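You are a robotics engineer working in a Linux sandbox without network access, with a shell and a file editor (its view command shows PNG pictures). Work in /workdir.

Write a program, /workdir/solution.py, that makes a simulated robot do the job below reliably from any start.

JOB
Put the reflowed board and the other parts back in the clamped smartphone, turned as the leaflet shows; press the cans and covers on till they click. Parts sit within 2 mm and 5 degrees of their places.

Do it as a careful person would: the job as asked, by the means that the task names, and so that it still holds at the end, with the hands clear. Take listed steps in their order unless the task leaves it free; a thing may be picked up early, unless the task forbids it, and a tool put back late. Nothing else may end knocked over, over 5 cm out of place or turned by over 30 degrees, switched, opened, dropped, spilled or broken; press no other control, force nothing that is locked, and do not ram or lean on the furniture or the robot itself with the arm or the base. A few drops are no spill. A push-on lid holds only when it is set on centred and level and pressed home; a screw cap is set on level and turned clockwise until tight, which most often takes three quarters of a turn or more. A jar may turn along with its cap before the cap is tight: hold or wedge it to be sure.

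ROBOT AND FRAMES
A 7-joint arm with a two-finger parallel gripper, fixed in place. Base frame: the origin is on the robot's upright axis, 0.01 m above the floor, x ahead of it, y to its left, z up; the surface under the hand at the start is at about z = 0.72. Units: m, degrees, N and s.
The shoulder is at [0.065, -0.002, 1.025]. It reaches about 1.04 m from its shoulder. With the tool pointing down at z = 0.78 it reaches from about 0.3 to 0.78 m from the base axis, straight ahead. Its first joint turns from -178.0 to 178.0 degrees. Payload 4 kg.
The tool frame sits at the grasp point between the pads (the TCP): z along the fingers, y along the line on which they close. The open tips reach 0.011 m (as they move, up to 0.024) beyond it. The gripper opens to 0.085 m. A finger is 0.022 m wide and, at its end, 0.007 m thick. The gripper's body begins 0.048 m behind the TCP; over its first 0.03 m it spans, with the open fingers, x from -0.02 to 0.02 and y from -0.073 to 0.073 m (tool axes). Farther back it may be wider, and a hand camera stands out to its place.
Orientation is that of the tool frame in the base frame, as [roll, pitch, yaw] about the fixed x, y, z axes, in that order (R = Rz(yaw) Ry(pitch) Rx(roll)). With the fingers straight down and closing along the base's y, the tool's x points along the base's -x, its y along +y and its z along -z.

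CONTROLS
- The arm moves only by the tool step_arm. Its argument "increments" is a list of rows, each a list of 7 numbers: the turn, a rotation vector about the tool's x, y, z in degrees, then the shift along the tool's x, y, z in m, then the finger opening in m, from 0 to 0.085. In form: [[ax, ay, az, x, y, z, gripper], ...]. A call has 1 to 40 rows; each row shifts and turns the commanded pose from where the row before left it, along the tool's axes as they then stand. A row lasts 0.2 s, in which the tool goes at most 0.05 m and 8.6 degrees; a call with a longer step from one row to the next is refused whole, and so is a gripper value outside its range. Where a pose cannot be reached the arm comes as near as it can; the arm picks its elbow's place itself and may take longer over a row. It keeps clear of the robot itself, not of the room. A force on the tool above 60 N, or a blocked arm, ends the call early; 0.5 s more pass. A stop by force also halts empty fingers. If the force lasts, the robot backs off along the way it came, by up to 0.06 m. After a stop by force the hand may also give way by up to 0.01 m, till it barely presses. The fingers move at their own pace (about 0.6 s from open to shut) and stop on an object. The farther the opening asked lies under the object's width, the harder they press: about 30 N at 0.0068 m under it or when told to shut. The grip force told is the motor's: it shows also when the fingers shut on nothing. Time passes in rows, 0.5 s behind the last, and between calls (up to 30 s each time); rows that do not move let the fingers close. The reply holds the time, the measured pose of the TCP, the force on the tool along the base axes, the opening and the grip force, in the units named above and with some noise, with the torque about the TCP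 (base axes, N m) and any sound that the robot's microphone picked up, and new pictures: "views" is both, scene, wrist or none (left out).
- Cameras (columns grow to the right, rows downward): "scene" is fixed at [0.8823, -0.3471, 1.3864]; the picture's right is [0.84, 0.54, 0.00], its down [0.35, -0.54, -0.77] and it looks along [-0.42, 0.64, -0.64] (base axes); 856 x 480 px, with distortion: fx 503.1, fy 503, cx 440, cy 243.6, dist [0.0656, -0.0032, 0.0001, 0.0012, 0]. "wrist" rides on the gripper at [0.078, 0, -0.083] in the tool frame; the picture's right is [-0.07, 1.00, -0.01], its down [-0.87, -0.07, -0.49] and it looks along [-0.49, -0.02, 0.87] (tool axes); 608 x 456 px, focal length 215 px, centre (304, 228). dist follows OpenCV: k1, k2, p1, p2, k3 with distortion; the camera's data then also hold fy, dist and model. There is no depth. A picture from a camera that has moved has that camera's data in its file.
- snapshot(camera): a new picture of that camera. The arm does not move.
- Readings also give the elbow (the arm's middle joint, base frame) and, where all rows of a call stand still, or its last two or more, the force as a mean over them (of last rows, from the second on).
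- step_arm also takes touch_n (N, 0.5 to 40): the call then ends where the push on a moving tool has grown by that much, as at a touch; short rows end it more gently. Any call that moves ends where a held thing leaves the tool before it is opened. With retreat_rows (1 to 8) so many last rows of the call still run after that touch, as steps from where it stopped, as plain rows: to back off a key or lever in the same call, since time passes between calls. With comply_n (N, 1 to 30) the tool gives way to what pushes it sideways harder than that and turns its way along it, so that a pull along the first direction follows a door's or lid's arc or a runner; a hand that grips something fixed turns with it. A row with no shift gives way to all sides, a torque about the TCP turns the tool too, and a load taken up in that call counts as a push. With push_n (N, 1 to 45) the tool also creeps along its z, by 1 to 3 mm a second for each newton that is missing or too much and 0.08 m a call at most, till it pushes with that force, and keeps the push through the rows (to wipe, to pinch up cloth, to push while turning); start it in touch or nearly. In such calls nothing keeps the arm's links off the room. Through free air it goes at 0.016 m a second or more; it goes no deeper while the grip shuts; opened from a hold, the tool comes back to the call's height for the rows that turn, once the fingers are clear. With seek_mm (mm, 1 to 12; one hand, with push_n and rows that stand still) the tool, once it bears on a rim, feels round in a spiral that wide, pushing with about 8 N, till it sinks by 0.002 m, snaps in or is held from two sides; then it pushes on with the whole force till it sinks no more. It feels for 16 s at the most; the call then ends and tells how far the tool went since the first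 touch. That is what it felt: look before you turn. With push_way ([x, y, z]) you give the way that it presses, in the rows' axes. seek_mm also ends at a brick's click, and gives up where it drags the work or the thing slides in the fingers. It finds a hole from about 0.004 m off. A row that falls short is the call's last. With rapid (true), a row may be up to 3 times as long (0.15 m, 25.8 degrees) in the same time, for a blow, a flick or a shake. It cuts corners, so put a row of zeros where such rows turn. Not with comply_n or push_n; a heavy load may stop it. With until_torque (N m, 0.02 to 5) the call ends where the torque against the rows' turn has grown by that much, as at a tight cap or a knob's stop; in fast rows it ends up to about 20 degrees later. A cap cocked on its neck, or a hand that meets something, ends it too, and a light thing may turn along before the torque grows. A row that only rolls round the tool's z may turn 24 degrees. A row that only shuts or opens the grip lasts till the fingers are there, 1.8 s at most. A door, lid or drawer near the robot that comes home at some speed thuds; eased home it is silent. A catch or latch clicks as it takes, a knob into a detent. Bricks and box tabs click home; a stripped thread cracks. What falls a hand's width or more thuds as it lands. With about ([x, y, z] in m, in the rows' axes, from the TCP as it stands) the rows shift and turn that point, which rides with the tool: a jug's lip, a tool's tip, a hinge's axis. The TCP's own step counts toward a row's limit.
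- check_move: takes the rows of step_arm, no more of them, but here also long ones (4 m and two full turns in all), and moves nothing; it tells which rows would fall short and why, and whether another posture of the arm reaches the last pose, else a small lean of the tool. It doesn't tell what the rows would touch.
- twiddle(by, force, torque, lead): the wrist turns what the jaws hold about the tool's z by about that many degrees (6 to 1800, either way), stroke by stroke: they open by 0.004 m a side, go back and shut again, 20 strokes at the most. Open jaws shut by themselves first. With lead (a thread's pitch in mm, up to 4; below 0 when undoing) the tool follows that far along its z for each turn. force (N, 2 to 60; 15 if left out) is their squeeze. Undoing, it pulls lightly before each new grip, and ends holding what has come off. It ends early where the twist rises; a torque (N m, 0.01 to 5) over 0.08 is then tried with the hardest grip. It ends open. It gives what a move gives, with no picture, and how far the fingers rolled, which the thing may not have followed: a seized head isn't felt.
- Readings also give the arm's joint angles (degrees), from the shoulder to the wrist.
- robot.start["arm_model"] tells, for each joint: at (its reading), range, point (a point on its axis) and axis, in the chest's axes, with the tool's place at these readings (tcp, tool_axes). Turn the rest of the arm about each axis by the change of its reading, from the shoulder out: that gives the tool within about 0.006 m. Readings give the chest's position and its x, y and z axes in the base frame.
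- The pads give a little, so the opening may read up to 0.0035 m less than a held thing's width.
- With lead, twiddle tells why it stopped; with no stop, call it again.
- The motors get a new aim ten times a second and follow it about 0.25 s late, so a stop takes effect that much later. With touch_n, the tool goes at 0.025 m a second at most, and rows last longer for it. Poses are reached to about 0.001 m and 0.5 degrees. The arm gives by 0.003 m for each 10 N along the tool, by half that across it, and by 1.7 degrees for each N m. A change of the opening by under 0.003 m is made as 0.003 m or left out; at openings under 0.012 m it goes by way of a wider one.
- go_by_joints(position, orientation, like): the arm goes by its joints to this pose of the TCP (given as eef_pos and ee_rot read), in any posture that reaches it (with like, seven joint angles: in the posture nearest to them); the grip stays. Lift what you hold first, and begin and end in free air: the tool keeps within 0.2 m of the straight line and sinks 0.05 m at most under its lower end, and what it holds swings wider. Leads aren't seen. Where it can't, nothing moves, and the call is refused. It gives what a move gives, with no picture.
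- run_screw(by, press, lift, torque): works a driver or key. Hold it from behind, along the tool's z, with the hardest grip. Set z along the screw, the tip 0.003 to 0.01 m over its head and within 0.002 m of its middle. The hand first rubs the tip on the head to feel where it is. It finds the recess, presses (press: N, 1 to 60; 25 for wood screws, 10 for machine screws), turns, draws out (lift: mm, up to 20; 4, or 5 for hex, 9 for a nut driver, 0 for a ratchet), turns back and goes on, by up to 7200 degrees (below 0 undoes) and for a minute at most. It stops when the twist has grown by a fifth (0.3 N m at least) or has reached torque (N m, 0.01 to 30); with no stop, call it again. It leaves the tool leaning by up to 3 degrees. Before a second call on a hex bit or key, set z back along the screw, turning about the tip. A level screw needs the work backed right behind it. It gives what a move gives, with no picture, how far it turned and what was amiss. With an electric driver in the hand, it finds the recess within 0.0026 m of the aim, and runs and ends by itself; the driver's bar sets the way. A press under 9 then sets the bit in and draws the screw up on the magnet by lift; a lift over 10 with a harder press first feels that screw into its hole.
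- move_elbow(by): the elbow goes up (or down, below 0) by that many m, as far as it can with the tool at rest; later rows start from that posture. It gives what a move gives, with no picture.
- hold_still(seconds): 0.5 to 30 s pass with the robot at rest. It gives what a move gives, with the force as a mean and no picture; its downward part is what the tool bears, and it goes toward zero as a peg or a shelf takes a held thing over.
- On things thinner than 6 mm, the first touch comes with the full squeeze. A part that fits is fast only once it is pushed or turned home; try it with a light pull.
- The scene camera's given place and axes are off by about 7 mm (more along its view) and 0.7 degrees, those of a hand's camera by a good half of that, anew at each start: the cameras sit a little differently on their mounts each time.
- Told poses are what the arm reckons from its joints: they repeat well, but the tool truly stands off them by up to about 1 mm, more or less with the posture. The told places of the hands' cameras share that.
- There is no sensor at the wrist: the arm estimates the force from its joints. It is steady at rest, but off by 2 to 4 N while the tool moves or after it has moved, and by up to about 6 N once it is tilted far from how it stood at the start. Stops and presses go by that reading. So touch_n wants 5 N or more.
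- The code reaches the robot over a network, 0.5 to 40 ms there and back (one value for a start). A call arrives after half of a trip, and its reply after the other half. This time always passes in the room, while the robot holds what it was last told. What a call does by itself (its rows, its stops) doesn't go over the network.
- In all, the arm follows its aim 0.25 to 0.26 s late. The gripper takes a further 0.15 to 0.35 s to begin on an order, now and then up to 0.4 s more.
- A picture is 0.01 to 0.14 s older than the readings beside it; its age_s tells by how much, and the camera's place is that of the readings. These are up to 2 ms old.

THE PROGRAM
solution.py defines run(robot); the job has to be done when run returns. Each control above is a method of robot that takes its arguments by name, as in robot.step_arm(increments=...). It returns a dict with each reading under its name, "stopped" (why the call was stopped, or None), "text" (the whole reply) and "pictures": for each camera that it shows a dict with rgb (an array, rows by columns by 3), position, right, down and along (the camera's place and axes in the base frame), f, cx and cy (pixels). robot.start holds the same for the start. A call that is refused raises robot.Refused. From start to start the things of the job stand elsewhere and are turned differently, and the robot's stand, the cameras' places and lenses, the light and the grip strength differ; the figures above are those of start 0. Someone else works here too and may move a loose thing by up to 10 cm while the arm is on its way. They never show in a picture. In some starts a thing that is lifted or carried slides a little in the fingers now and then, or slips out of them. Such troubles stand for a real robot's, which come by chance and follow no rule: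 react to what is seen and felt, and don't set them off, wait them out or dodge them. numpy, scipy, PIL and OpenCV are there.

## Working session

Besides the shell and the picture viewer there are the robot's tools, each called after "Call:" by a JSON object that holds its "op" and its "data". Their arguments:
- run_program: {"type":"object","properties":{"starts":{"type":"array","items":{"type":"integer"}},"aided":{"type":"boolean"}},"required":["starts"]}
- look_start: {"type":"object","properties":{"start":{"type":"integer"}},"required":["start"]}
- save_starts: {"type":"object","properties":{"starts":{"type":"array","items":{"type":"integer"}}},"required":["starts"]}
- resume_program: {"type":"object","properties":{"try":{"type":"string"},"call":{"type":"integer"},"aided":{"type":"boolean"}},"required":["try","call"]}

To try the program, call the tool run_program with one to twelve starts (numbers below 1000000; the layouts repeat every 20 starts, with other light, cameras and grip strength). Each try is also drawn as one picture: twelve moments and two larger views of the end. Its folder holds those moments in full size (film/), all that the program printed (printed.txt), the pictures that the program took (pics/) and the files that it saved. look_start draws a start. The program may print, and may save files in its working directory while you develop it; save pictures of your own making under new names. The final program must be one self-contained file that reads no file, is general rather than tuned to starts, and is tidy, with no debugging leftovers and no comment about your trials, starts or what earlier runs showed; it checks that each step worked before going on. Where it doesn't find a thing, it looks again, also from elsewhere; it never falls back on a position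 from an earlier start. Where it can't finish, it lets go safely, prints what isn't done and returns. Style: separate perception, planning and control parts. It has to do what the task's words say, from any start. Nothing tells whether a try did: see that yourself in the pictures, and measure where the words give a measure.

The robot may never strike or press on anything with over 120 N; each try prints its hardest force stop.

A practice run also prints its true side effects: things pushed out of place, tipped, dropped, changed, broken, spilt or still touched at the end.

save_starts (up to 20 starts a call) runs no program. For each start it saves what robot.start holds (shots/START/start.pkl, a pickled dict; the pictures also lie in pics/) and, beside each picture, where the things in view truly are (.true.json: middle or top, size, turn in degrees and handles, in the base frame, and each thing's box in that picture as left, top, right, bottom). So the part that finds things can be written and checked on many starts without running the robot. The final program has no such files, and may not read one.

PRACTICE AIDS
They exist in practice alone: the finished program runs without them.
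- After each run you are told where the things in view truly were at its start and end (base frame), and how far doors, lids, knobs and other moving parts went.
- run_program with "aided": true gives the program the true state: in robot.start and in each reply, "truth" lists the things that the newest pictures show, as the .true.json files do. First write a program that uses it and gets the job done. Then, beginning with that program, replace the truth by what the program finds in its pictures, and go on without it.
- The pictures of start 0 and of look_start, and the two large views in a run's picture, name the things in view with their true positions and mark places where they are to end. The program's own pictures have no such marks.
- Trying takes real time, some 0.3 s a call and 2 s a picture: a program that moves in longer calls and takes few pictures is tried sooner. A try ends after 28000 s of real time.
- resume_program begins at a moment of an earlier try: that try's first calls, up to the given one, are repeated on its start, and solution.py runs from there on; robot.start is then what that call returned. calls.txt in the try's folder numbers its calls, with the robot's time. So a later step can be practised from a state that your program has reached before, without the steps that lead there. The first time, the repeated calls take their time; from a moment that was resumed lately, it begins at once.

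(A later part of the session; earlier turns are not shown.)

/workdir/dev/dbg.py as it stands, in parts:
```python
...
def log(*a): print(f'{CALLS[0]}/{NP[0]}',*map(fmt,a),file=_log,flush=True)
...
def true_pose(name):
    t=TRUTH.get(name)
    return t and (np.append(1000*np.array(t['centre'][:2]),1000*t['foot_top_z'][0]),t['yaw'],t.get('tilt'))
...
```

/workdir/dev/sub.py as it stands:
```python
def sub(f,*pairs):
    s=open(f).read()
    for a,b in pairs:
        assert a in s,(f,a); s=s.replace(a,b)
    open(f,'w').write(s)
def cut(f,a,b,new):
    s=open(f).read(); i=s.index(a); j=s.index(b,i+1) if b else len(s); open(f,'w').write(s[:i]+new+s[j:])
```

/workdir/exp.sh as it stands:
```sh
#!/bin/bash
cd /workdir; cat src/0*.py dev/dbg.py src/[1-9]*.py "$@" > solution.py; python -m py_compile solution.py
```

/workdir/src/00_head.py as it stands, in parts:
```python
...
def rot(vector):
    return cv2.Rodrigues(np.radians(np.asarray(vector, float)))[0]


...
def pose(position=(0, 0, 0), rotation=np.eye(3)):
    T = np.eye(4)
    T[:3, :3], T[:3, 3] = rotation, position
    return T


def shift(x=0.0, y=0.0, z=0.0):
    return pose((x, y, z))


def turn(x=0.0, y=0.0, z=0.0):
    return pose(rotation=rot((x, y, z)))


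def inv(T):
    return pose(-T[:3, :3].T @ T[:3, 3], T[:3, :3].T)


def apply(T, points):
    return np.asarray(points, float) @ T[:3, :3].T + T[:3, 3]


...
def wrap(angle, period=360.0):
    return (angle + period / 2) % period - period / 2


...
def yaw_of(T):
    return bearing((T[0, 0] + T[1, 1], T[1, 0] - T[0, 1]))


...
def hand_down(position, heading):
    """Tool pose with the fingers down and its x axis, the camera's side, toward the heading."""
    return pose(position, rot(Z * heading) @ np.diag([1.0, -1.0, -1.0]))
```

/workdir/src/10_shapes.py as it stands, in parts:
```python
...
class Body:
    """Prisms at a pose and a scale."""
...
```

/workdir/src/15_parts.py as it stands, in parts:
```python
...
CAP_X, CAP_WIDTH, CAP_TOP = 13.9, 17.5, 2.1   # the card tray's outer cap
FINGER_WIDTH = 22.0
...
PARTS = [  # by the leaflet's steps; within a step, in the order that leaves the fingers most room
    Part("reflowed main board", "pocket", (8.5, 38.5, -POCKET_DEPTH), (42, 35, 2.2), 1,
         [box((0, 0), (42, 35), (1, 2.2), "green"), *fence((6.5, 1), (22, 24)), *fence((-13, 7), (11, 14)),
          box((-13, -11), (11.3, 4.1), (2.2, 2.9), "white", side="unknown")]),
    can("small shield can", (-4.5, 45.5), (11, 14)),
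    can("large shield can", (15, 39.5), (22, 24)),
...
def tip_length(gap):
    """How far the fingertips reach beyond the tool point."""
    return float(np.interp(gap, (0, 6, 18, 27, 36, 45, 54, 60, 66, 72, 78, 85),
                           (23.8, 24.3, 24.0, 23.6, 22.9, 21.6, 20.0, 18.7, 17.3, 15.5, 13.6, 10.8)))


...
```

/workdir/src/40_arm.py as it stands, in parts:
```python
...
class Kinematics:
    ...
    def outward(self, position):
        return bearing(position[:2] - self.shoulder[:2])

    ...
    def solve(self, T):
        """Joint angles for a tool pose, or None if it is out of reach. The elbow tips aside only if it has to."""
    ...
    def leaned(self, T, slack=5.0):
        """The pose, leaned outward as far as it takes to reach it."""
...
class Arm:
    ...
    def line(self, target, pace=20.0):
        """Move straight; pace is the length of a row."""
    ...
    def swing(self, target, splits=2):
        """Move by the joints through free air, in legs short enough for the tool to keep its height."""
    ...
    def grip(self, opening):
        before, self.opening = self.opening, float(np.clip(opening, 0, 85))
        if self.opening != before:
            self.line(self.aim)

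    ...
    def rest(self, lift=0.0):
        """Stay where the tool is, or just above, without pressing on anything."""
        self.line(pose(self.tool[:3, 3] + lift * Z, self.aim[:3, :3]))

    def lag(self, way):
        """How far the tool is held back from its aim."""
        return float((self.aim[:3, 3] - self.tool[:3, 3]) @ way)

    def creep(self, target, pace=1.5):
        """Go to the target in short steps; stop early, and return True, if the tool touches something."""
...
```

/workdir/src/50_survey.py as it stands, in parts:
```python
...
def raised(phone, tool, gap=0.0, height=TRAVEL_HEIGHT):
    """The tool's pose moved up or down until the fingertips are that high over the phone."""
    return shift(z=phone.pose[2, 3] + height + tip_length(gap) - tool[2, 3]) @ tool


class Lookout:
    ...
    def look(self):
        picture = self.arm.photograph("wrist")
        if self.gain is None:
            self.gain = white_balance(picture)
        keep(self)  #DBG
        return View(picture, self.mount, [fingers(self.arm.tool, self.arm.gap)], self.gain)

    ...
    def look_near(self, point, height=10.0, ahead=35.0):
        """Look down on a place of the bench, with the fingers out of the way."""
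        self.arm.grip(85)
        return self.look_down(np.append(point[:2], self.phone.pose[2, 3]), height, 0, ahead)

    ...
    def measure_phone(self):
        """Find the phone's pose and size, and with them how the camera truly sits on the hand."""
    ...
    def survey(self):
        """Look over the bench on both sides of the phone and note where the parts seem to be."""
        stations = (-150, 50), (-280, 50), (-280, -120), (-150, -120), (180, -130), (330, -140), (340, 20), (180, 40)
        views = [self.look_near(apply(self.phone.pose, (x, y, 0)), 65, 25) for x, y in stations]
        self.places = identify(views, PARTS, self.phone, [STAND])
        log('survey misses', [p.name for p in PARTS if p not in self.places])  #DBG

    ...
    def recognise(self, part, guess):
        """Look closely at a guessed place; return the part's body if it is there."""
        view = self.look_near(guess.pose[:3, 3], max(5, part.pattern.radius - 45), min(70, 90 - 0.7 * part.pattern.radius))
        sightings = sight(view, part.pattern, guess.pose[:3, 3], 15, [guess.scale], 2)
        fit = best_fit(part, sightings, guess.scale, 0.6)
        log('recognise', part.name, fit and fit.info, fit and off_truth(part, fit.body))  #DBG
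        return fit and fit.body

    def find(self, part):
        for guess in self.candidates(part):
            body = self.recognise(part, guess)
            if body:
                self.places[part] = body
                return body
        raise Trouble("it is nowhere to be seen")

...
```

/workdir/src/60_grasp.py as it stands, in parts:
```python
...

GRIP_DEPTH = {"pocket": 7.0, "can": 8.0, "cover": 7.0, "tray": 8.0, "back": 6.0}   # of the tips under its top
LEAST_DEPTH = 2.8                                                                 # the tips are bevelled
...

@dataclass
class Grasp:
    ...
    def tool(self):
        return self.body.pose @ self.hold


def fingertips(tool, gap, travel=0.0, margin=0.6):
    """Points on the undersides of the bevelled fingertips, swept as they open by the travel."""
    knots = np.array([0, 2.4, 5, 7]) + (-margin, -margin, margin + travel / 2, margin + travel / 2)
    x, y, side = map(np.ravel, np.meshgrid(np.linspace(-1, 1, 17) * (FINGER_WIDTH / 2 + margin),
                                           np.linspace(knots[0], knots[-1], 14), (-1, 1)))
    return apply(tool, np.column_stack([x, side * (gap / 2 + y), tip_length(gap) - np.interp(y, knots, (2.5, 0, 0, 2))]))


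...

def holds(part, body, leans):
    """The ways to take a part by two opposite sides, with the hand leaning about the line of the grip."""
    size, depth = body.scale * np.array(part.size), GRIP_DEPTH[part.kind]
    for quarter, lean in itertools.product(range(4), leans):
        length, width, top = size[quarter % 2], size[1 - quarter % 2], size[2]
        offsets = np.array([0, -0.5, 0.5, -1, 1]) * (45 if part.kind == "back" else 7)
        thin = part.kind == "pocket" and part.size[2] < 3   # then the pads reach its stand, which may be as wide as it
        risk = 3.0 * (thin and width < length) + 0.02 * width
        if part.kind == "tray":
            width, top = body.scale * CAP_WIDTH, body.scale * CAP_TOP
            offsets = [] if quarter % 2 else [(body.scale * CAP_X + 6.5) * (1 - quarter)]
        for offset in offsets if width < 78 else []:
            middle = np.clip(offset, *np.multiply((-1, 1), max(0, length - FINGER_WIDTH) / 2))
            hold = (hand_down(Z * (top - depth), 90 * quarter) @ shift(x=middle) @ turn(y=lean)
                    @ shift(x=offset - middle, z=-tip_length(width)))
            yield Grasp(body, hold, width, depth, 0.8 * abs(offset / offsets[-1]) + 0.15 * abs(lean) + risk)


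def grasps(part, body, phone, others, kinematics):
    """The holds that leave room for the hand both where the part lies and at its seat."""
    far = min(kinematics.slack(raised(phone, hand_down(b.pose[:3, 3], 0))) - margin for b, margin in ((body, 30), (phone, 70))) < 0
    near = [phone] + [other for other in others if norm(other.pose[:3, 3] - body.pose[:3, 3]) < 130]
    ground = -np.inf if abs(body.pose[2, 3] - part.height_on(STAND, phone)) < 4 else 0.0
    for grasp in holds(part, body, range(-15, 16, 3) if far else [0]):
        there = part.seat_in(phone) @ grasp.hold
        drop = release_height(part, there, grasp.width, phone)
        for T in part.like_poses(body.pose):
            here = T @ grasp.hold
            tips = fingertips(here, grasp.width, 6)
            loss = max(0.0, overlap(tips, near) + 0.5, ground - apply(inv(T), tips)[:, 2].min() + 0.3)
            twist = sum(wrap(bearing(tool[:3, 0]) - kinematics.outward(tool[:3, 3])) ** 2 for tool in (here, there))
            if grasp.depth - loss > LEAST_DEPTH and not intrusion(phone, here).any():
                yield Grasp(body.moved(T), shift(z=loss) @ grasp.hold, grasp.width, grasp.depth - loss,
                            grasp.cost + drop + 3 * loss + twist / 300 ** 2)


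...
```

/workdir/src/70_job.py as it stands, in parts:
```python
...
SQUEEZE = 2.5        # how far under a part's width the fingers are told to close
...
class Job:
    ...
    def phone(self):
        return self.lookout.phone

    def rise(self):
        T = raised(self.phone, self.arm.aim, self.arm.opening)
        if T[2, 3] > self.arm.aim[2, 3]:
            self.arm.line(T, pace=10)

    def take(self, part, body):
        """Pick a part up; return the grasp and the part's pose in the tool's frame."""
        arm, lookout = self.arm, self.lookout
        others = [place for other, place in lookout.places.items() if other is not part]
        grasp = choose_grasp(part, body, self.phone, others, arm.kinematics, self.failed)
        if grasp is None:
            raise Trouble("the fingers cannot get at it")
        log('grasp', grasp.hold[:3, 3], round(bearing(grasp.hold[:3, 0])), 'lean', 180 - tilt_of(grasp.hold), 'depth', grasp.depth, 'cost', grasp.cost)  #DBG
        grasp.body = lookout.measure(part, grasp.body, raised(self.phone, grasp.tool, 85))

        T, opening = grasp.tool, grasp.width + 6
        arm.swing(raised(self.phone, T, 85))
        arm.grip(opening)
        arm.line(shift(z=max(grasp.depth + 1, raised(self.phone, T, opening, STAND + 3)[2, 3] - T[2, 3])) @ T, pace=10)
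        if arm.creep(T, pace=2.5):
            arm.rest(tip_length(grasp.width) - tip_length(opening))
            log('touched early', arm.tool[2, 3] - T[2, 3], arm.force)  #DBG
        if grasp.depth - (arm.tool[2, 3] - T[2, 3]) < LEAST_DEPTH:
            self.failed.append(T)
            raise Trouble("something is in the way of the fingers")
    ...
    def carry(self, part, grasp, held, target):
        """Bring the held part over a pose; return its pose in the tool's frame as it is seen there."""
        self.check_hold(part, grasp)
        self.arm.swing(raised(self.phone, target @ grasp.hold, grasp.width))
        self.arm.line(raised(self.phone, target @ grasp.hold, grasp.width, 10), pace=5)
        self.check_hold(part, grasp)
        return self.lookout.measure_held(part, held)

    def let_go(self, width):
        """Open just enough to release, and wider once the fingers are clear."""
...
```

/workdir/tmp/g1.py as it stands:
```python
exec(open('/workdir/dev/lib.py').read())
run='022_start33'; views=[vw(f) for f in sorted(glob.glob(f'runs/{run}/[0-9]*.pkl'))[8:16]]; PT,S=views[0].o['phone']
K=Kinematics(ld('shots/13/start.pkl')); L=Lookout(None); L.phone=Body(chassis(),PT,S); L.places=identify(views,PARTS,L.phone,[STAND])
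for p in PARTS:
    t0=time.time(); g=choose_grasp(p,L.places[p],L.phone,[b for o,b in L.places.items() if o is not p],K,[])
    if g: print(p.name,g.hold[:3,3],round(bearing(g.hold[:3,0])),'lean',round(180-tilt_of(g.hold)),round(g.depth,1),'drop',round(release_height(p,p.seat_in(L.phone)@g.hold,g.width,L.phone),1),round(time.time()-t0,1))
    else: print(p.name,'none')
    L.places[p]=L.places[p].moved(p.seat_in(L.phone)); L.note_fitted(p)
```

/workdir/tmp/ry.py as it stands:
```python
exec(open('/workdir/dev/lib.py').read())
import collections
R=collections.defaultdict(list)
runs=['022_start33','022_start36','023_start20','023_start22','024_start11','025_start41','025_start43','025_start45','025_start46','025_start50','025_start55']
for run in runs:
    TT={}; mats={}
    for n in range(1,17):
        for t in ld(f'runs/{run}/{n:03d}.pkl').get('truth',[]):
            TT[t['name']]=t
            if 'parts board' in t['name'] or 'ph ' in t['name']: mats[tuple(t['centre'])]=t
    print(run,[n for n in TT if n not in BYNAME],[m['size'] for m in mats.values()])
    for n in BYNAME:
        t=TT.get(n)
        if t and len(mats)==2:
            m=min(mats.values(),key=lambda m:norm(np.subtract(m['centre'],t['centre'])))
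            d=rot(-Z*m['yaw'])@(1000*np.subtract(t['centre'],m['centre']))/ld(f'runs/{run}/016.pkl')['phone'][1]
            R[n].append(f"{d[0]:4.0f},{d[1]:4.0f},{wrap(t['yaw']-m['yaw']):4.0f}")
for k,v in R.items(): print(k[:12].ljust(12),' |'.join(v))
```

```bash
cd /workdir && export OMP_NUM_THREADS=1 && sed -i "s/'022_start36',//" tmp/ry.py && python tmp/ry.py | cut -c1-220
```

```text
022_start33 ['blue parts board', 'leaflet', 'screen cloth', 'display box'] [[0.213, 0.274, 0.013], [0.213, 0.274, 0.013]]
023_start20 ['blue parts board'] [[0.225, 0.289, 0.014]]
023_start22 ['blue parts board', 'leaflet', 'display box', 'screen cloth'] [[0.216, 0.278, 0.013], [0.216, 0.278, 0.013]]
024_start11 ['blue parts board', 'leaflet', 'display box', 'screen cloth'] [[0.222, 0.286, 0.014], [0.222, 0.286, 0.014]]
025_start41 [] []
025_start43 [] []
025_start45 ['blue parts board', 'leaflet', 'screen cloth'] [[0.203, 0.262, 0.013], [0.203, 0.262, 0.013]]
025_start46 [] []
025_start50 ['blue parts board', 'leaflet', 'screen cloth'] [[0.221, 0.285, 0.014], [0.221, 0.285, 0.014]]
025_start55 ['blue parts board', 'leaflet', 'screen cloth'] [[0.216, 0.277, 0.013], [0.216, 0.277, 0.013]]
reflowed mai   65,  96,-174 |  58,  98,  14 |  62,  99,  -1 |  65,  93,-149 |  59, 100, 155 |  54,  94, 156
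small shield  -63,  95, -84 | -61,  96,  93 | -63,  95,  94 | -61,  96, -95 | -61,  96,  89 | -62,  94, -92
large shield   -1,  94,-175 |   1,  95,   6 |  -0,  95,-177 |   0,  96,   2 |   0,  95,-175 |  -1,  94,-175
wide camera    25,  34,   8 |  25,  35,   7 |  27,  38,  35 |  25,  36,   7 |  24,  35,   7 | -23,  34, 178
macro camera  -27, -19, -32 | -23,  38, -24 | -28, -20, 172 | -25,  35,  -8 | -25,  35,  -8 |  23,  35, -39
main camera    74,  32,-176 |  74,  30, 170 |  78,  38, -23 |  76,  36, -18 |  77,  35,   7 |  78, -20, 177
selfie camer  -76,  34,  -2 | -76,  38, 147 | -75,  35,  -2 | -75,  36,  -3 | -77,  35, 176 | -75,  36,-169
earpiece      -75, -21,   8 | -75, -18,   8 | -74, -20,   8 | -75, -19,   8 | -79, -21,-168 | -75, -21,   8
port board     68, -87, 175 |  68, -88, 176 |  71, -84, 177 |  66, -84,-138 |  70, -86,   9 |  69, -89,  34
audio jack     23, -18,  70 |  25, -20,  86 |  26, -20,  86 |  25, -19,  86 |  25, -20,  86 |  25, -21,  86
coin motor    -25,  35, 166 | -25, -19,   0 | -25,  35,-161 | -25, -19,   0 | -26, -20,   0 | -25, -20,-172
loudspeaker    72, -18, -34 |  80, -19, -21 |  76, -22,  15 |  77, -15,-172 |  70, -17,  -6 |  76,  34, -12
phone batter  -57,  77,-162 | -50,  78, 176 | -59,  83, 160 | -49,  79,-179 | -53,  78,  -4 | -58,  82,-165
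lower cover   -20, -85,-176 | -20, -84,-179 | -15, -87,   3 | -21, -85,-176 | -24, -85,-174 | -18, -85,  -4
board cover   -51, -15,  -8 | -55, -16, 175 | -58, -17, 179 | -52, -16, 178 | -53, -20,-169 | -52, -14, 167
card tray     -62, -95, 163 | -57,-101, -15 | -59, -99,  -3 | -64, -99,   5 | -62, -99,   0 | -57,-104,-177
back cover    154, -33, -76 |  60,-132,  68 |  49,-138,  15 | 124,  48, 166 | 146,  22,-164 | 115,  33,  11
```

```bash
cd /workdir
cat > tmp/sl.py <<'E'
import re,glob,sys
for run in [r for a in sys.argv[1:] for r in sorted(glob.glob(f'runs/{a}*'))]:
    out=[];name=''
    for l in open(run+'/log.txt'):
        w=l.split()
        if len(w)<2: continue
        if w[1]=='=====': name=w[2][:5]
        elif w[1]=='held':
            n=[float(x) for x in re.findall(r'-?\d+\.?\d*',l.split('held')[1])]; out.append(f'{name}:{n[4]:.1f}'+('?' if n[0]<.5 else ''))
        elif 'left the tool' in l: out.append(name+':LEFT')
    print(run[5:],*out)
E
python tmp/sl.py 023 024 025
```

```text
023_start20 reflo:-0.3 small:1.3? large:LEFT wide:0.5 macro:0.0? main:-0.6 selfi:0.0? earpi:0.3 audio:-1.4 port:0.4 coin:0.9 louds:0.0 phone:0.4 lower:-0.1 board:-0.9 card:0.4
023_start22 reflo:1.2 small:1.3 large:0.9 wide:0.8 macro:-0.0? main:-0.1 selfi:1.0? earpi:0.9 audio:-1.0 port:0.6 coin:-0.5 louds:-0.1 phone:0.1 lower:-0.2 board:-0.4 card:-0.1 back:0.2
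024_start11 reflo:-0.7 small:0.4 large:0.8
024_start20 reflo:-0.5 small:1.4? large:3.7
025_start41 reflo:-0.7 earpi:-0.3 phone:0.4 lower:-0.0 board:-1.1 card:-1.0 back:0.5
025_start43 reflo:1.1 selfi:-0.2? coin:0.5 louds:-1.1 phone:1.3 lower:-0.5 board:-0.8 card:-0.1 back:-0.1
025_start45 reflo:LEFT reflo:3.2 wide:-0.4 main:-0.8 selfi:0.4? port:1.2 audio:0.8 louds:-1.1 phone:-0.9 lower:-0.2 board:-0.1 card:-1.6 back:LEFT back:-0.0
025_start46 reflo:-0.8 small:-0.8 large:-0.2 wide:0.3 macro:-1.1 main:-0.1 selfi:-1.0? earpi:-0.6 port:1.0 audio:1.5 louds:-0.7 phone:-0.5 board:-0.6 card:-0.4 back:-0.1
025_start50 reflo:0.1 small:0.2 large:-0.3 wide:-0.3 macro:-0.3 main:0.5 selfi:-0.3? earpi:-1.1 port:-0.3 audio:-0.1 coin:1.0 phone:0.3 lower:0.2? board:-0.0 card:-0.5 back:0.2
025_start55 reflo:0.5 main:-1.1 coin:-0.5 phone:0.7 board:-0.9 card:-0.4? back:0.7
```

```bash
cd /workdir && grep -H "heard" runs/02[345]*/calls_log.txt | sed 's/runs.//; s/.calls_log.txt:/ /' | awk '{printf "%s %s ", $1,$2; for(i=1;i<=NF;i++) if($i=="heard:"){for(j=i+1;j<=NF;j++) printf "%s ",$j}; print ""}' | grep -v ' snap' | cut -c1-150 | head -20; grep -h heard runs/025_start46/calls_log.txt | cut -c1-200; grep -B6 -A2 pop runs/025_start46/calls_log.txt | cut -c1-170
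```

```text
025_start45 1006 pop 
025_start46 949 pop 
025_start55 577 thud 
118 184.8 [572.5 375.3 790.6] err [-0.15 0.55 5.51] [-179.7, 0.0, -45.6] F [-1.1, -2.1, 9.4] gap 0.0 21.4 heard: snap
168 239.7 [582.6 357.2 790.3] err [0.87 0.28 17.71] [-179.5, -0.2, -45.7] F [-8.6, -6.3, 25.9] gap 0.0 21.1 heard: snap
829 1111.6 [577 361.1 791.6] err [0.54 0.44 13.21] [-179.7, -0.1, -45.8] F [-6.7, -6.0, 19.8] gap 0.0 21.3 heard: snap
948 1242.4 [543.4 340.5 793.5] err [0.19 0.23 15.61] [179.9, -0.4, 44.0] F [-6.9, -4.1, 24.6] gap 0.0 21.6 heard: snap
949 1243.5 [543 340.5 807.3] err [-0.21 0.23 0.41] [179.9, -0.1, 44.0] F [-0.1, 1.3, -1.3] gap 0.0 24.6 heard: pop
943 1238.9 [543.3 340.4 794.3] err [0.09 0.13 3.91] [179.9, -0.3, 44.0] F [-0.4, 1.3, 5.9] gap 0.0 21.3 
944 1239.6 [543.3 340.4 794.3] err [0.09 0.13 6.41] [179.9, -0.2, 44.0] F [-1.9, 0.2, 9.4] gap 0.0 20.9 
945 1240.3 [543.3 340.4 794.2] err [0.09 0.13 8.81] [179.9, -0.3, 44.0] F [-3.4, -1.0, 14.2] gap 0.0 20.8 
946 1241.0 [543.3 340.4 794.1] err [0.09 0.13 11.21] [179.9, -0.3, 44.0] F [-4.5, -1.9, 17.3] gap 0.0 20.8 
947 1241.7 [543.3 340.3 794] err [0.09 0.03 13.61] [179.9, -0.3, 44.0] F [-5.4, -2.5, 20.4] gap 0.0 21.2 
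948 1242.4 [543.4 340.5 793.5] err [0.19 0.23 15.61] [179.9, -0.4, 44.0] F [-6.9, -4.1, 24.6] gap 0.0 21.6 heard: snap
949 1243.5 [543 340.5 807.3] err [-0.21 0.23 0.41] [179.9, -0.1, 44.0] F [-0.1, 1.3, -1.3] gap 0.0 24.6 heard: pop
950 1245.0 [543.1 340.6 807.3] err [-0.11 0.33 0.41] [179.9, -0.1, 44.0] F [-0.1, 1.3, -1.2] gap 85.3 0.1 
951 1245.8 [543.2 340.7 802.6] err [-0.01 0.43 -4.29] [179.9, -0.1, 44.0] F [-0.1, -0.9, 0.9] gap 85.3 0.0 
```

```bash
cd /workdir && sed -n '135,146p' runs/023_start20/calls_log.txt | cut -c1-170; grep -n -B4 -A2 "left the tool" runs/023_start20/calls_log.txt runs/025_start45/calls_log.txt runs/015*/calls_log.txt -h | cut -c1-150; head -c 600 runs/023_start20/calls.txt
```

```text
134 210.5 [383 554.9 780.5] err [0.08 0 0.14] [179.7, 0.7, 146.8] F [-2.1, 0.1, -0.3] gap 33.3 0.1 
135 211.4 [382.8 554.9 761.3] err [-0.09 -0.01 -0.36] [179.8, 0.7, 146.8] F [-0.4, -1.2, -0.9] gap 33.3 0.0 
136 212.1 [382.9 555 759.1] err [-0.01 0.09 -0.46] [179.8, 0.7, 146.8] F [0.4, -1.1, -0.7] gap 33.3 0.0 
137 212.8 [382.9 554.9 757.7] err [-0.04 -0.01 0.34] [179.7, 0.7, 146.8] F [0.2, 1.3, -1.4] gap 33.3 0.0 
138 213.5 [382.9 555.2 755] err [-0.06 0.29 -0.26] [179.7, 0.7, 146.8] F [-2.1, 1.4, -0.2] gap 33.3 0.0 
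139 214.8 [382.9 555.2 755] err [-0.06 0.29 -0.26] [179.7, 0.7, 146.8] F [-2.3, 1.4, -0.3] gap 27.3 19.4 
140 215.7 [382.9 554.9 761.1] err [-0.08 0.04 -0.16] [179.7, 0.7, 146.8] F [-1.1, -0.2, -1.1] gap 27.3 19.4 
141 217.0 [382.3 554.8 793.3] err [-0.7 -0.08 0.04] [179.7, 0.7, 146.8] F [-1.1, 0.5, 0.2] gap 27.3 19.6 
142 221.9 [488.7 478.7 792.7] err [105.7 -76.18 -0.56] [179.5, 0.1, 54.6] F [-0.6, -1.4, -1.2] gap 25.5 0.0 stopped: the held thing left the tool; the commanded pose is n
143 226.7 [577.2 383 793.6] err [88.5 -95.7 0.9] [-180.0, 0.1, -38.8] F [-1.1, -0.4, 0.9] gap 25.5 0.1 
144 227.6 [577.2 383.3 784.5] err [0.3 0.07 -0.61] [-180.0, 0.1, -38.8] F [0.2, 0.8, -1.2] gap 25.5 0.0 
145 228.8 [577.1 383.3 784.5] err [0.2 0.07 -0.61] [-180.0, 0.1, -38.8] F [0.4, 0.7, -1.2] gap 28.5 0.1 
139-138 213.5 [382.9 555.2 755] err [-0.06 0.29 -0.26] [179.7, 0.7, 146.8] F [-2.1, 1.4, -0.2] gap 33.3 0.0 
140-139 214.8 [382.9 555.2 755] err [-0.06 0.29 -0.26] [179.7, 0.7, 146.8] F [-2.3, 1.4, -0.3] gap 27.3 19.4 
141-140 215.7 [382.9 554.9 761.1] err [-0.08 0.04 -0.16] [179.7, 0.7, 146.8] F [-1.1, -0.2, -1.1] gap 27.3 19.4 
142-141 217.0 [382.3 554.8 793.3] err [-0.7 -0.08 0.04] [179.7, 0.7, 146.8] F [-1.1, 0.5, 0.2] gap 27.3 19.6 
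143:142 221.9 [488.7 478.7 792.7] err [105.7 -76.18 -0.56] [179.5, 0.1, 54.6] F [-0.6, -1.4, -1.2] gap 25.5 0.0 stopped: the held thing left the tool;
144-143 226.7 [577.2 383 793.6] err [88.5 -95.7 0.9] [-180.0, 0.1, -38.8] F [-1.1, -0.4, 0.9] gap 25.5 0.1 
145-144 227.6 [577.2 383.3 784.5] err [0.3 0.07 -0.61] [-180.0, 0.1, -38.8] F [0.2, 0.8, -1.2] gap 25.5 0.0 
--
60-59 130.8 [544.5 503.4 772.9] err [-0.27 -0.14 -0.22] [179.9, 0.2, -99.4] F [1.1, -1.1, 1.5] gap 46.5 0.1 
61-60 131.5 [544.7 503.6 771.3] err [-0.07 0.06 0.78] [179.9, 0.2, -99.4] F [0.5, -2.5, 2.4] gap 46.5 0.3 
62-61 132.3 [544.8 503.6 771.1] err [0.03 0.06 3.28] [179.8, 0.3, -99.3] F [0.0, -2.9, 5.0] gap 46.5 1.3 
63-62 133.2 [544.6 503.5 771.8] err [-0.19 -0.14 -0.22] [179.9, 0.2, -99.4] F [0.3, -1.7, 0.6] gap 46.5 0.0 
64:63 135.0 [545 503.7 774.6] err [0.21 0.06 2.58] [179.9, 0.2, -99.7] F [0.7, -1.5, 2.6] gap 38.4 0.0 stopped in row 1: the held thing left the tool;
65-64 135.7 [544.2 504.3 773.9] err [-0.58 0.66 1.9] [179.9, 0.2, -99.6] F [-0.3, -2.0, 4.9] gap 38.4 0.6 
66-65 136.9 [544.2 504.1 772] err [-0.58 0.46 -0] [179.8, 0.2, -99.6] F [0.3, -1.0, 1.5] gap 41.5 0.5 
--
955-954 1337.3 [773.6 9.8 759] err [-0.35 -0.12 -0.06] [-177.0, 1.1, -0.6] F [1.2, -1.2, 0.0] gap 70.4 0.2 
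956-955 1338.5 [773.7 9.7 759.3] err [-0.25 -0.22 0.24] [-177.0, 1.1, -0.6] F [1.3, -0.8, 0.2] gap 63.9 19.8 
957-956 1339.4 [773.6 9.9 764.6] err [-0.37 -0.02 -0.47] [-177.1, 1.1, -0.6] F [0.9, -1.1, -0.9] gap 63.9 19.3 
958-957 1340.9 [773.7 9.6 802.4] err [-0.24 -0.37 0.37] [-177.0, 1.0, -0.7] F [0.8, -0.6, -1.2] gap 63.9 19.7 
959:958 1343.8 [767.3 62.6 802.1] err [-6.64 52.63 0.07] [-178.1, 2.0, -19.4] F [0.7, 0.6, -0.5] gap 61.7 0.0 stopped: the held thing left the tool; t
960-959 1351.7 [627.8 338.7 801.9] err [-139.5 276.1 -0.2] [179.9, 0.2, -137.0] F [1.1, -0.5, -0.7] gap 61.7 0.1 
961-960 1352.7 [627.5 338.5 792.8] err [-0.22 -0.31 -0.68] [179.9, 0.1, -137.0] F [0.2, 0.1, 1.2] gap 61.7 0.0 
--
46-45 59.6 [519.  272.3 776.2] err [0.27 0.02 1.7 ] [-180.0, 0.1, 39.4] F [-1.4, -1.3, 7.2] M [0.29, -0.22, 0.07] gap 0.0 21.6 
47-46 60.3 [519.1 272.  776.3] err [ 0.37 -0.28  4.9 ] [-180.0, 0.1, 39.4] F [-3.1, -2.2, 12.0] M [0.26, -0.19, 0.09] gap 0.0 21.9 
48-47 61.0 [519.1 272.  776.1] err [ 0.37 -0.28  7.8 ] [-180.0, 0.0, 39.4] F [-4.7, -3.2, 17.3] M [0.23, -0.14, 0.08] gap 0.0 21.8 
49-48 61.8 [519.1 272.  776. ] err [ 0.37 -0.28 10.8 ] [-180.0, 0.0, 39.4] F [-6.3, -4.2, 22.6] M [0.2, -0.11, 0.08] gap 0.0 21.7 
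50:49 63.0 [518.6 272.  787.5] err [-0.13 -0.28 -4.6 ] [-180.0, 0.2, 39.4] F [0.5, 0.2, 1.2] M [0.19, -0.07, 0.01] gap 4.1 0.1 stopped in row 5: the h
51-50 64.3 [472.5 233.7 788.1] err [ 0.26 -0.22  0.39] [-180.0, 0.2, 39.4] F [-0.6, 0.2, 1.1] M [0.06, -0.21, 0.09] gap 4.1 0.2 
52-51 65.7 [472.5 234.  788.6] err [0.26 0.08 0.89] [-180.0, 0.3, 39.4] F [-1.2, 0.5, 0.8] M [-0.03, -0.36, -0.1] gap 4.1 0.0 
--
129-128 148.7 [516.3 287.5 778.2] err [ 0.5  -0.03  1.76] [179.9, 0.0, 39.3] F [-1.1, 0.8, 4.6] M [0.03, -0.48, 0.1] gap 0.0 22.0 
130-129 149.4 [516.5 287.7 778. ] err [0.7  0.17 4.66] [180.0, -0.1, 39.3] F [-3.2, -0.1, 9.3] M [0.01, -0.42, 0.09] gap 0.0 22.7 
131-130 150.1 [516.5 287.8 777.8] err [0.7  0.27 7.56] [179.9, -0.1, 39.3] F [-3.8, -1.2, 14.3] M [-0.03, -0.4, 0.09] gap 0.0 22.3 
132-131 150.8 [516.1 287.8 776.7] err [0.3  0.27 9.56] [179.9, -0.1, 39.3] F [-5.4, -1.6, 19.0] M [-0.07, -0.15, 0.13] gap 0.0 22.2 heard: snap
133:132 152.1 [515.6 287.1 789.8] err [-0.2  -0.43 -3.14] [180.0, 0.1, 39.3] F [-0.4, -0.3, 0.7] M [0.0, -0.19, -0.06] gap 3.5 0.7 stopped in row 5: t
134-133 153.2 [469.  249.1 790.3] err [-0.17  0.    0.4 ] [180.0, -0.1, 39.3] F [-1.0, 0.6, -0.2] M [0.03, -0.2, 0.09] gap 4.1 0.1 
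135-134 153.9 [469.  249.1 789.9] err [-0.17  0.   -0.  ] [180.0, 0.1, 39.3] F [-1.0, 0.4, 0.2] M [0.06, -0.21, 0.08] gap 4.1 0.0 
--
146-145 167.3 [392.4 451.6 755.6] err [0.01 0.01 0.01] [179.9, 0.2, 106.0] F [-0.8, 0.6, 1.0] M [-0.01, -0.36, -0.14] gap 27.3 18.2 
147-146 168.2 [392.4 451.3 762.3] err [ 0.01 -0.29  0.71] [179.9, 0.2, 106.0] F [-0.9, 0.1, 0.0] M [0.01, -0.28, 0.04] gap 27.3 18.5 
148-147 168.9 [392.2 451.4 761.5] err [-0.19 -0.19 -0.09] [179.9, 0.2, 106.0] F [-1.0, 0.0, -0.1] M [0.02, -0.29, 0.04] gap 27.3 17.9 
149-148 169.8 [392.5 451.6 806.5] err [ 0.11  0.01 -0.09] [-180.0, 0.2, 106.0] F [-1.2, -0.7, -0.3] M [0.22, -0.41, 0.1] gap 27.3 19.0 
150:149 172.9 [435.5 407.9 807.7] err [ 43.11 -43.69   1.11] [179.9, 0.0, 65.5] F [0.3, 1.1, 1.1] M [-0.14, -0.02, -0.01] gap 24.8 0.1 stopped: the he
151-150 177.5 [523.1 268.7 780.7] err [-0.57  1.15 -0.56] [-180.0, 0.4, -50.5] F [-1.1, 0.4, 0.2] M [-0.05, -0.14, -0.08] gap 24.8 0.0 
152-151 178.2 [522.8 269.1 780.5] err [-0.87  1.55 -0.76] [-180.0, 0.3, -50.4] F [-1.1, 0.3, 0.2] M [-0.04, -0.14, -0.08] gap 24.8 0.0 
--
212-211 240.4 [523.9 268.7 776.3] err [-0.04  1.32  1.74] [180.0, 0.2, -50.3] F [-1.0, 0.0, 6.8] M [0.02, -0.37, -0.14] gap 0.0 21.7 
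213-212 241.2 [523.9 268.7 776.2] err [-0.04  1.32  4.74] [-179.9, 0.2, -50.3] F [-2.5, -0.8, 11.5] M [0.0, -0.33, -0.13] gap 0.0 22.1 
214-213 241.9 [523.9 268.7 776.1] err [-0.04  1.32  7.74] [-179.9, 0.2, -50.3] F [-4.1, -1.7, 16.9] M [-0.03, -0.3, -0.14] gap 0.0 22.2 
215-214 242.6 [524.  268.7 776. ] err [ 0.06  1.32 10.74] [-179.9, 0.2, -50.3] F [-5.9, -2.6, 22.6] M [-0.06, -0.26, -0.13] gap 0.0 22.0 
216:215 243.8 [522.8 268.3 786.2] err [-1.14  0.92 -6.76] [179.7, 0.3, -50.3] F [-0.3, 0.4, 0.3] M [0.05, -0.34, 0.0] gap 4.1 0.0 stopped in row 5: th
217-216 244.9 [484.7 314.  786.3] err [ 0.23 -0.46 -0.21] [179.8, 0.1, -50.3] F [0.0, 0.1, 0.7] M [0.13, -0.42, 0.05] gap 4.1 0.0 
218-217 245.6 [484.8 314.6 786.4] err [ 0.33  0.14 -0.11] [179.8, 0.2, -50.3] F [-1.3, 0.4, 0.2] M [-0.03, -0.6, 0.15] gap 4.1 0.1 
--
228-227 259.9 [266.9 453.1 760.5] err [0.05 0.01 0.43] [180.0, 0.1, 94.1] F [-0.5, 0.7, 0.3] M [0.13, -0.04, 0.01] gap 8.9 21.9 
229-228 260.9 [267.1 453.3 765.8] err [ 0.25  0.21 -0.27] [180.0, 0.1, 94.1] F [-0.4, 1.3, -0.7] M [-0.2, -0.16, -0.11] gap 8.9 22.2 
230-229 261.6 [267.1 453.2 765.7] err [ 0.25  0.11 -0.37] [180.0, 0.1, 94.1] F [-0.3, 1.3, -0.7] M [-0.2, -0.15, -0.11] gap 8.9 21.6 
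231-230 262.5 [267.  453.1 811.2] err [0.15 0.01 0.13] [180.0, 0.1, 94.1] F [-0.2, 0.8, -0.1] M [0.09, -0.13, -0.15] gap 8.9 21.9 
232:231 266.5 [406.6 375.9 810.2] err [139.75 -77.19  -0.87] [-179.9, 0.1, 11.1] F [-0.9, 0.0, 0.1] M [-0.05, -0.22, 0.02] gap 1.1 0.1 stopped: the he
233-232 269.6 [490.8 294.9 782. ] err [-1.22  1.98 -0.04] [-179.9, 0.3, -50.4] F [-1.4, 0.2, 0.3] M [0.25, -0.31, -0.14] gap 6.5 0.0 
234-233 270.3 [490.8 294.9 782. ] err [-1.22  1.98 -0.04] [-179.9, 0.3, -50.3] F [-1.3, 0.2, 0.2] M [0.26, -0.3, -0.14] gap 6.5 0.1 
--
377-376 412.3 [503.9 301.9 779. ] err [0.8  0.55 2.97] [-179.9, 0.0, 39.4] F [-0.5, -0.1, 5.8] M [0.1, -0.03, 0.06] gap 0.0 21.9 
378-377 413.0 [503.9 301.8 779. ] err [0.8  0.45 5.07] [-179.9, -0.2, 39.4] F [-0.6, 0.1, 8.9] M [0.09, -0.02, 0.06] gap 0.0 21.6 
379-378 413.8 [503.9 301.8 778.9] err [0.8  0.45 7.07] [-179.9, -0.2, 39.4] F [-1.6, -0.6, 12.2] M [0.08, 0.01, 0.06] gap 0.0 21.5 
380-379 414.5 [503.7 301.6 779.1] err [0.6  0.25 1.67] [-179.9, -0.1, 39.4] F [1.1, 1.1, 3.0] M [0.14, -0.04, 0.07] gap 0.0 22.7 
381:380 419.2 [503.6 300.3 779. ] err [ 0.5  -1.05  1.57] [179.9, -0.1, 39.3] F [1.1, -0.6, 1.1] M [0.17, 0.0, -0.12] gap 4.1 0.1 stopped in row 19: t
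382-381 420.0 [503.8 300.5 778.8] err [0.19 0.2  2.9 ] [179.9, -0.2, 39.3] F [-0.4, -1.6, 5.5] M [0.2, 0.02, -0.12] gap 4.1 0.0 
383-382 420.7 [503.8 300.5 778.7] err [0.18 0.2  5.9 ] [179.9, -0.2, 39.3] F [-2.0, -2.8, 10.7] M [0.19, 0.07, -0.12] gap 4.1 0.0 
--
434-433 472.2 [516.4 312.4 779.5] err [ 1.11 -0.02  2.4 ] [180.0, 0.0, 39.5] F [0.7, 0.0, 5.8] M [-0.11, -0.27, -0.05] gap 0.0 22.1 
435-434 473.4 [516.6 312.6 779.3] err [1.31 0.17 5.3 ] [179.9, -0.2, 39.5] F [-0.4, -1.0, 8.8] M [-0.05, -0.34, -0.05] gap 0.0 21.9 
436-435 474.1 [516.6 312.6 779.2] err [1.32 0.15 8.3 ] [179.9, -0.2, 39.5] F [-2.4, -2.4, 14.1] M [-0.09, -0.28, -0.05] gap 0.0 21.9 
437-436 474.9 [516.7 312.6 779.1] err [ 1.42  0.14 11.3 ] [179.9, -0.2, 39.5] F [-3.9, -3.5, 19.2] M [-0.13, -0.23, -0.05] gap 0.0 21.9 
438:437 476.1 [515.1 312.  791.3] err [ 0.28  0.28 -3.7 ] [179.7, -0.2, 39.5] F [0.3, 1.2, 0.0] M [-0.07, -0.06, 0.03] gap 4.1 0.1 stopped in row 5: t
439-438 477.2 [468.1 274.  791.2] err [-0.7   0.16  0.11] [179.8, -0.3, 39.4] F [-0.6, 1.7, -0.9] M [-0.08, -0.16, 0.04] gap 4.1 0.2 
440-439 477.9 [468.6 274.1 791.2] err [-0.2   0.26  0.11] [179.8, -0.2, 39.4] F [-1.3, 2.7, -0.5] M [-0.21, -0.31, 0.04] gap 4.1 0.1 
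--
498-497 540.6 [449.7 196.6 777.4] err [ 0.58 -0.25  1.72] [-180.0, -0.1, 39.1] F [-1.4, 0.0, 6.1] M [0.04, -0.27, 0.02] gap 0.0 21.6 
499-498 541.3 [449.6 196.6 777.3] err [ 0.48 -0.25  4.72] [-180.0, -0.2, 39.1] F [-1.8, -1.0, 11.6] M [0.02, -0.24, 0.03] gap 0.0 22.1 
500-499 542.0 [449.7 196.6 777.2] err [ 0.58 -0.25  7.72] [-180.0, -0.2, 39.1] F [-4.4, -1.6, 18.3] M [-0.01, -0.19, 0.02] gap 0.0 22.4 
501-500 542.7 [449.6 196.6 777.2] err [ 0.48 -0.25 10.82] [179.9, -0.3, 39.1] F [-4.9, -2.6, 24.3] M [-0.04, -0.17, 0.04] gap 0.0 21.7 
502:501 543.9 [448.6 196.8 789.2] err [-0.52 -0.05 -3.98] [-179.9, 0.1, 39.1] F [0.3, 1.1, -0.2] M [-0.24, 0.14, 0.01] gap 4.1 0.3 stopped in row 5: t
503-502 545.0 [401.6 158.3 789.5] err [-0.44 -0.66  0.2 ] [-179.9, 0.0, 39.1] F [-0.3, 0.8, 1.1] M [-0.06, -0.13, -0.03] gap 4.1 0.0 
504-503 545.8 [402.  159.2 789.6] err [-0.04  0.24  0.3 ] [-179.9, 0.1, 39.1] F [0.1, -0.1, 0.9] M [0.03, -0.11, -0.03] gap 4.1 0.0 
1 11.3 s go_by_joints
2 12.0 s step_arm
3 17.5 s go_by_joints
4 18.2 s step_arm
5 23.1 s go_by_joints
6 23.8 s step_arm
7 28.5 s go_by_joints
8 29.2 s step_arm
9 34.2 s go_by_joints
10 34.9 s step_arm
11 40.2 s go_by_joints
12 40.9 s step_arm
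13 44.5 s go_by_joints
14 45.3 s step_arm
15 48.8 s go_by_joints
16 49.5 s step_arm
17 51.3 s step_arm
18 57.1 s go_by_joints
19 58.0 s step_arm
20 58.8 s step_arm
21 59.5 s step_arm
22 60.2 s step_arm
23 60.9 s step_arm
24 61.6 s step_arm
25 62.3 s step_arm
26 63.0 s step_arm
27 63.7 s step_arm
28 64.4 s step_arm
29 65.1 s step_arm
30 65.8 s step_arm
31 
```

```bash
cd /workdir && export OMP_NUM_THREADS=1
cat > tmp/e.py <<'E'
exec(open('dev/sub.py').read())
cut('src/60_grasp.py','GRIP_DEPTH =','@dataclass','''BEVEL = 2.5          # the pads begin this far above the fingertips
LEAST_DEPTH = 2.8    # of the fingertips under the top of what they are to hold
UNDERCUT = {"pocket": 1.0, "can": 6.0, "cover": 4.0, "tray": 6.0, "back": -0.5}    # of the fingertips under a part's foot
REST_HEIGHT = {"pocket": 2.4, "can": 1.5, "cover": 1.3, "tray": 0.0, "back": 1.0}  # where it is let go at the lowest
APPROACH, RELEASE = 12.0, 3.0                                                      # how far the fingers open round it


''')
cut('src/60_grasp.py','def holds','def grasps','''def holds(part, body, leans):
    """The ways to take a part by two opposite sides, with the hand leaning about the line of the grip."""
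    size = body.scale * np.array(part.size)
    for quarter, lean in itertools.product(range(4), leans):
        length, width, top = size[quarter % 2], size[1 - quarter % 2], size[2]
        offsets, depth = np.array([0, -0.5, 0.5, -1, 1]) * (45 if part.kind == "back" else 7), top + UNDERCUT[part.kind]
        if part.kind == "pocket" and top < LEAST_DEPTH:   # the pads reach under a bare board, and must miss its stand
            offsets, depth = np.array([-1, 1] * (width > length)) * (FINGER_WIDTH / 2 + 1.5 + 0.1 * length), top + 3.8
        if part.kind == "tray":
            width, top = body.scale * CAP_WIDTH, body.scale * CAP_TOP
            offsets = [] if quarter % 2 else [(body.scale * CAP_X + 6.5) * (1 - quarter)]
        for offset in offsets if width < 78 else []:
            middle = np.clip(offset, *np.multiply((-1, 1), max(0, length - FINGER_WIDTH) / 2))
            hold = (hand_down(Z * (top - depth), 90 * quarter) @ shift(x=middle) @ turn(y=lean)
                    @ shift(x=offset - middle, z=-tip_length(width)))
            yield Grasp(body, hold, width, depth, 0.8 * abs(offset / offsets[-1]) + 0.15 * abs(lean) + 0.02 * width)


''')
sub('src/60_grasp.py',('fingertips(here, grasp.width, 6)','fingertips(here, grasp.width, APPROACH if part.kind != "back" else 6)'),('(width > length)','bool(width > length)'))
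sub('src/70_job.py',('grasp.width + 6\n','grasp.width + (APPROACH if part.kind != "back" else 6)\n'),('grasp.width, 10), pace=5)','grasp.width, 12), pace=5)'))
E
python tmp/e.py; cat > dev/exp13.py <<'E'

def truth_body(job, part):
    c, yaw, tilt = true_pose(part.name)
    return Body(part.prisms, pose(c, rot(Z * yaw)), job.phone.scale), tilt

def run(robot):
    job = Job(robot); arm, lo = job.arm, job.lookout
    lo.measure_phone(); lo.survey(); kin = arm.kinematics
    for k, name in enumerate(['reflowed', 'small sh', 'large sh', 'port', 'lower', 'card', 'selfie', 'macro', 'coin', 'audio', 'earp']):
        part = [p for p in PARTS if name in p.name][0]
        log('=====', part.name, 0)
        try:
            grasp, held = job.take(part, lo.find(part)); home = grasp.body.pose[:3, 3]
            spot = apply(job.phone.pose, (0, -135, 0))
            arm.swing(pose(np.append((spot - home)[:2], 0)) @ arm.aim)
            arm.grip(grasp.width + 1.5); arm.grip(85)
            lo.look_near(spot)
            body, tilt = truth_body(job, part)
            log('dropped', body.pose[:3, 3] - spot, tilt)
            if tilt > 10: continue
            body = lo.recognise(part, body) or body
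            for phi in (50, 62, 70):
                size = body.scale * np.array(part.size); opts = []
                for q in range(4):
                    w = size[1 - q % 2]; c = np.zeros(3)
                    if name == 'card':
                        if q % 2: continue
                        w = body.scale * CAP_WIDTH; c = X * body.scale * CAP_X
                    if name == 'port':
                        if q % 2 == 0: continue
                        w = body.scale * 8.7; c = body.scale * np.array((0, -4.3, 1.2))
                    T = body.pose @ hand_down(c, 90 * q) @ shift(x=2.5) @ turn(y=phi) @ shift(x=11, z=-tip_length(w))
                    wrist = apply(inv(job.phone.pose) @ T, -300 * Z)
                    if kin.solve(T) is not None and kin.solve(shift(z=45) @ T) is not None and wrist[1] < 0: opts.append((wrist[1], w, T))
                if not opts: log('no pose', phi); continue
                _, w, T = min(opts, key=lambda o: o[0])
                arm.swing(kin.leaned(shift(z=60) @ arm.aim)); arm.swing(shift(z=90) @ T); arm.grip(w + 8); arm.line(shift(z=5) @ T, pace=10)
                touched = arm.creep(shift(z=-5) @ T); log('touch', touched, arm.tool[:3, 3] - T[:3, 3], arm.force, arm.joints); arm.rest()
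                arm.grip(w - SQUEEZE); log('pinch', phi, arm.gap - w, arm.squeeze, arm.tool[:3, 3] - T[:3, 3])
                arm.line(shift(z=5) @ arm.aim, pace=2.5); arm.line(shift(z=45) @ T, pace=10); log('lifted', arm.gap - w, arm.squeeze)
                lo.look(); log('truth', truth_body(job, part)[0].pose[:3, 3] - body.pose[:3, 3], truth_body(job, part)[1])
                ok = arm.holds(w)
                if ok: arm.line(shift(z=1) @ T, pace=5); arm.grip(w + 6)
                arm.line(shift(z=90) @ T, pace=10); lo.look_near(spot, 60); lo.look_near(spot)
                body, tilt = truth_body(job, part); log('after', body.pose[:3, 3] - spot, tilt)
                if ok: break
            # drag it away by the top
            goal = apply(job.phone.pose, (-45 + 45 * (k % 3), -235 + 20 * (k // 3), 0))
            T = hand_down(body.pose[:3, 3] + Z * (max(p.high for p in part.prisms) * body.scale + tip_length(0)), kin.outward(spot)) @ shift(y=3.7 * (part.size[0] < 14))
            arm.swing(raised(job.phone, T)); arm.grip(0); arm.line(shift(z=4) @ T, pace=10)
            arm.creep(shift(z=-5) @ T); log('top', arm.tool[:3, 3] - T[:3, 3], arm.lag(-Z)); arm.rest(-1.5)
            way = np.append((goal - body.pose[:3, 3])[:2], 0)
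            arm.line(pose(way) @ arm.aim, pace=4); log('force', arm.force); job.rise(); arm.grip(85); lo.look()
            b2, tilt = truth_body(job, part); log('dragged', way, b2.pose[:3, 3] - body.pose[:3, 3], wrap(yaw_of(b2.pose) - yaw_of(body.pose)), tilt)
            lo.places.pop(part)
        except Trouble as t:
            log('TROUBLE', t); job.let_go(arm.gap)
E
./exp.sh dev/exp13.py; python tmp/g1.py 2>&1 | tail -18 | cut -c1-120
```

```text
reflowed main board [ 0.   16.06 18.13] 90 lean 0 6.0 drop 6.2 0.0
small shield can [-3.5   0.   18.05] 0 lean 0 7.8 drop 6.4 0.1
large shield can [ 0.    0.   17.64] 0 lean 0 7.8 drop 6.4 0.1
wide camera [ 0.    0.   23.18] 0 lean 0 5.8 drop 3.7 0.2
macro camera [-0.   -7.   23.23] 90 lean 0 5.4 drop 3.7 0.2
main camera [ 0.    7.   23.12] 90 lean 0 6.4 drop 3.7 0.2
selfie camera [ 0.    3.5  23.27] 90 lean 0 4.4 drop 3.7 0.2
earpiece [ 0.    3.5  23.12] 90 lean 0 4.8 drop 4.4 0.1
port board [ -0.   -14.13  20.05] -90 lean 0 5.0 drop 6.2 0.0
audio jack [ 0.    0.   23.09] 0 lean 0 5.2 drop 3.4 0.1
coin motor [ 0.    0.   23.22] 90 lean 0 4.7 drop 3.4 1.1
loudspeaker [ 0.    0.   23.04] 0 lean 0 5.4 drop 3.4 0.1
phone battery [ 0.    0.   18.36] 90 lean 0 5.6 drop 3.4 0.1
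lower cover [ 0.    0.   19.92] 0 lean 0 7.1 drop 7.1 0.1
board cover [ 0.    0.   18.52] 0 lean 0 7.1 drop 7.2 0.2
card tray [20.64 -0.   18.82] 180 lean 0 7.3 drop 12.9 0.0
back cover [ -0.   -46.77  18.38] 90 lean 6 5.1 drop 1.0 0.6
```

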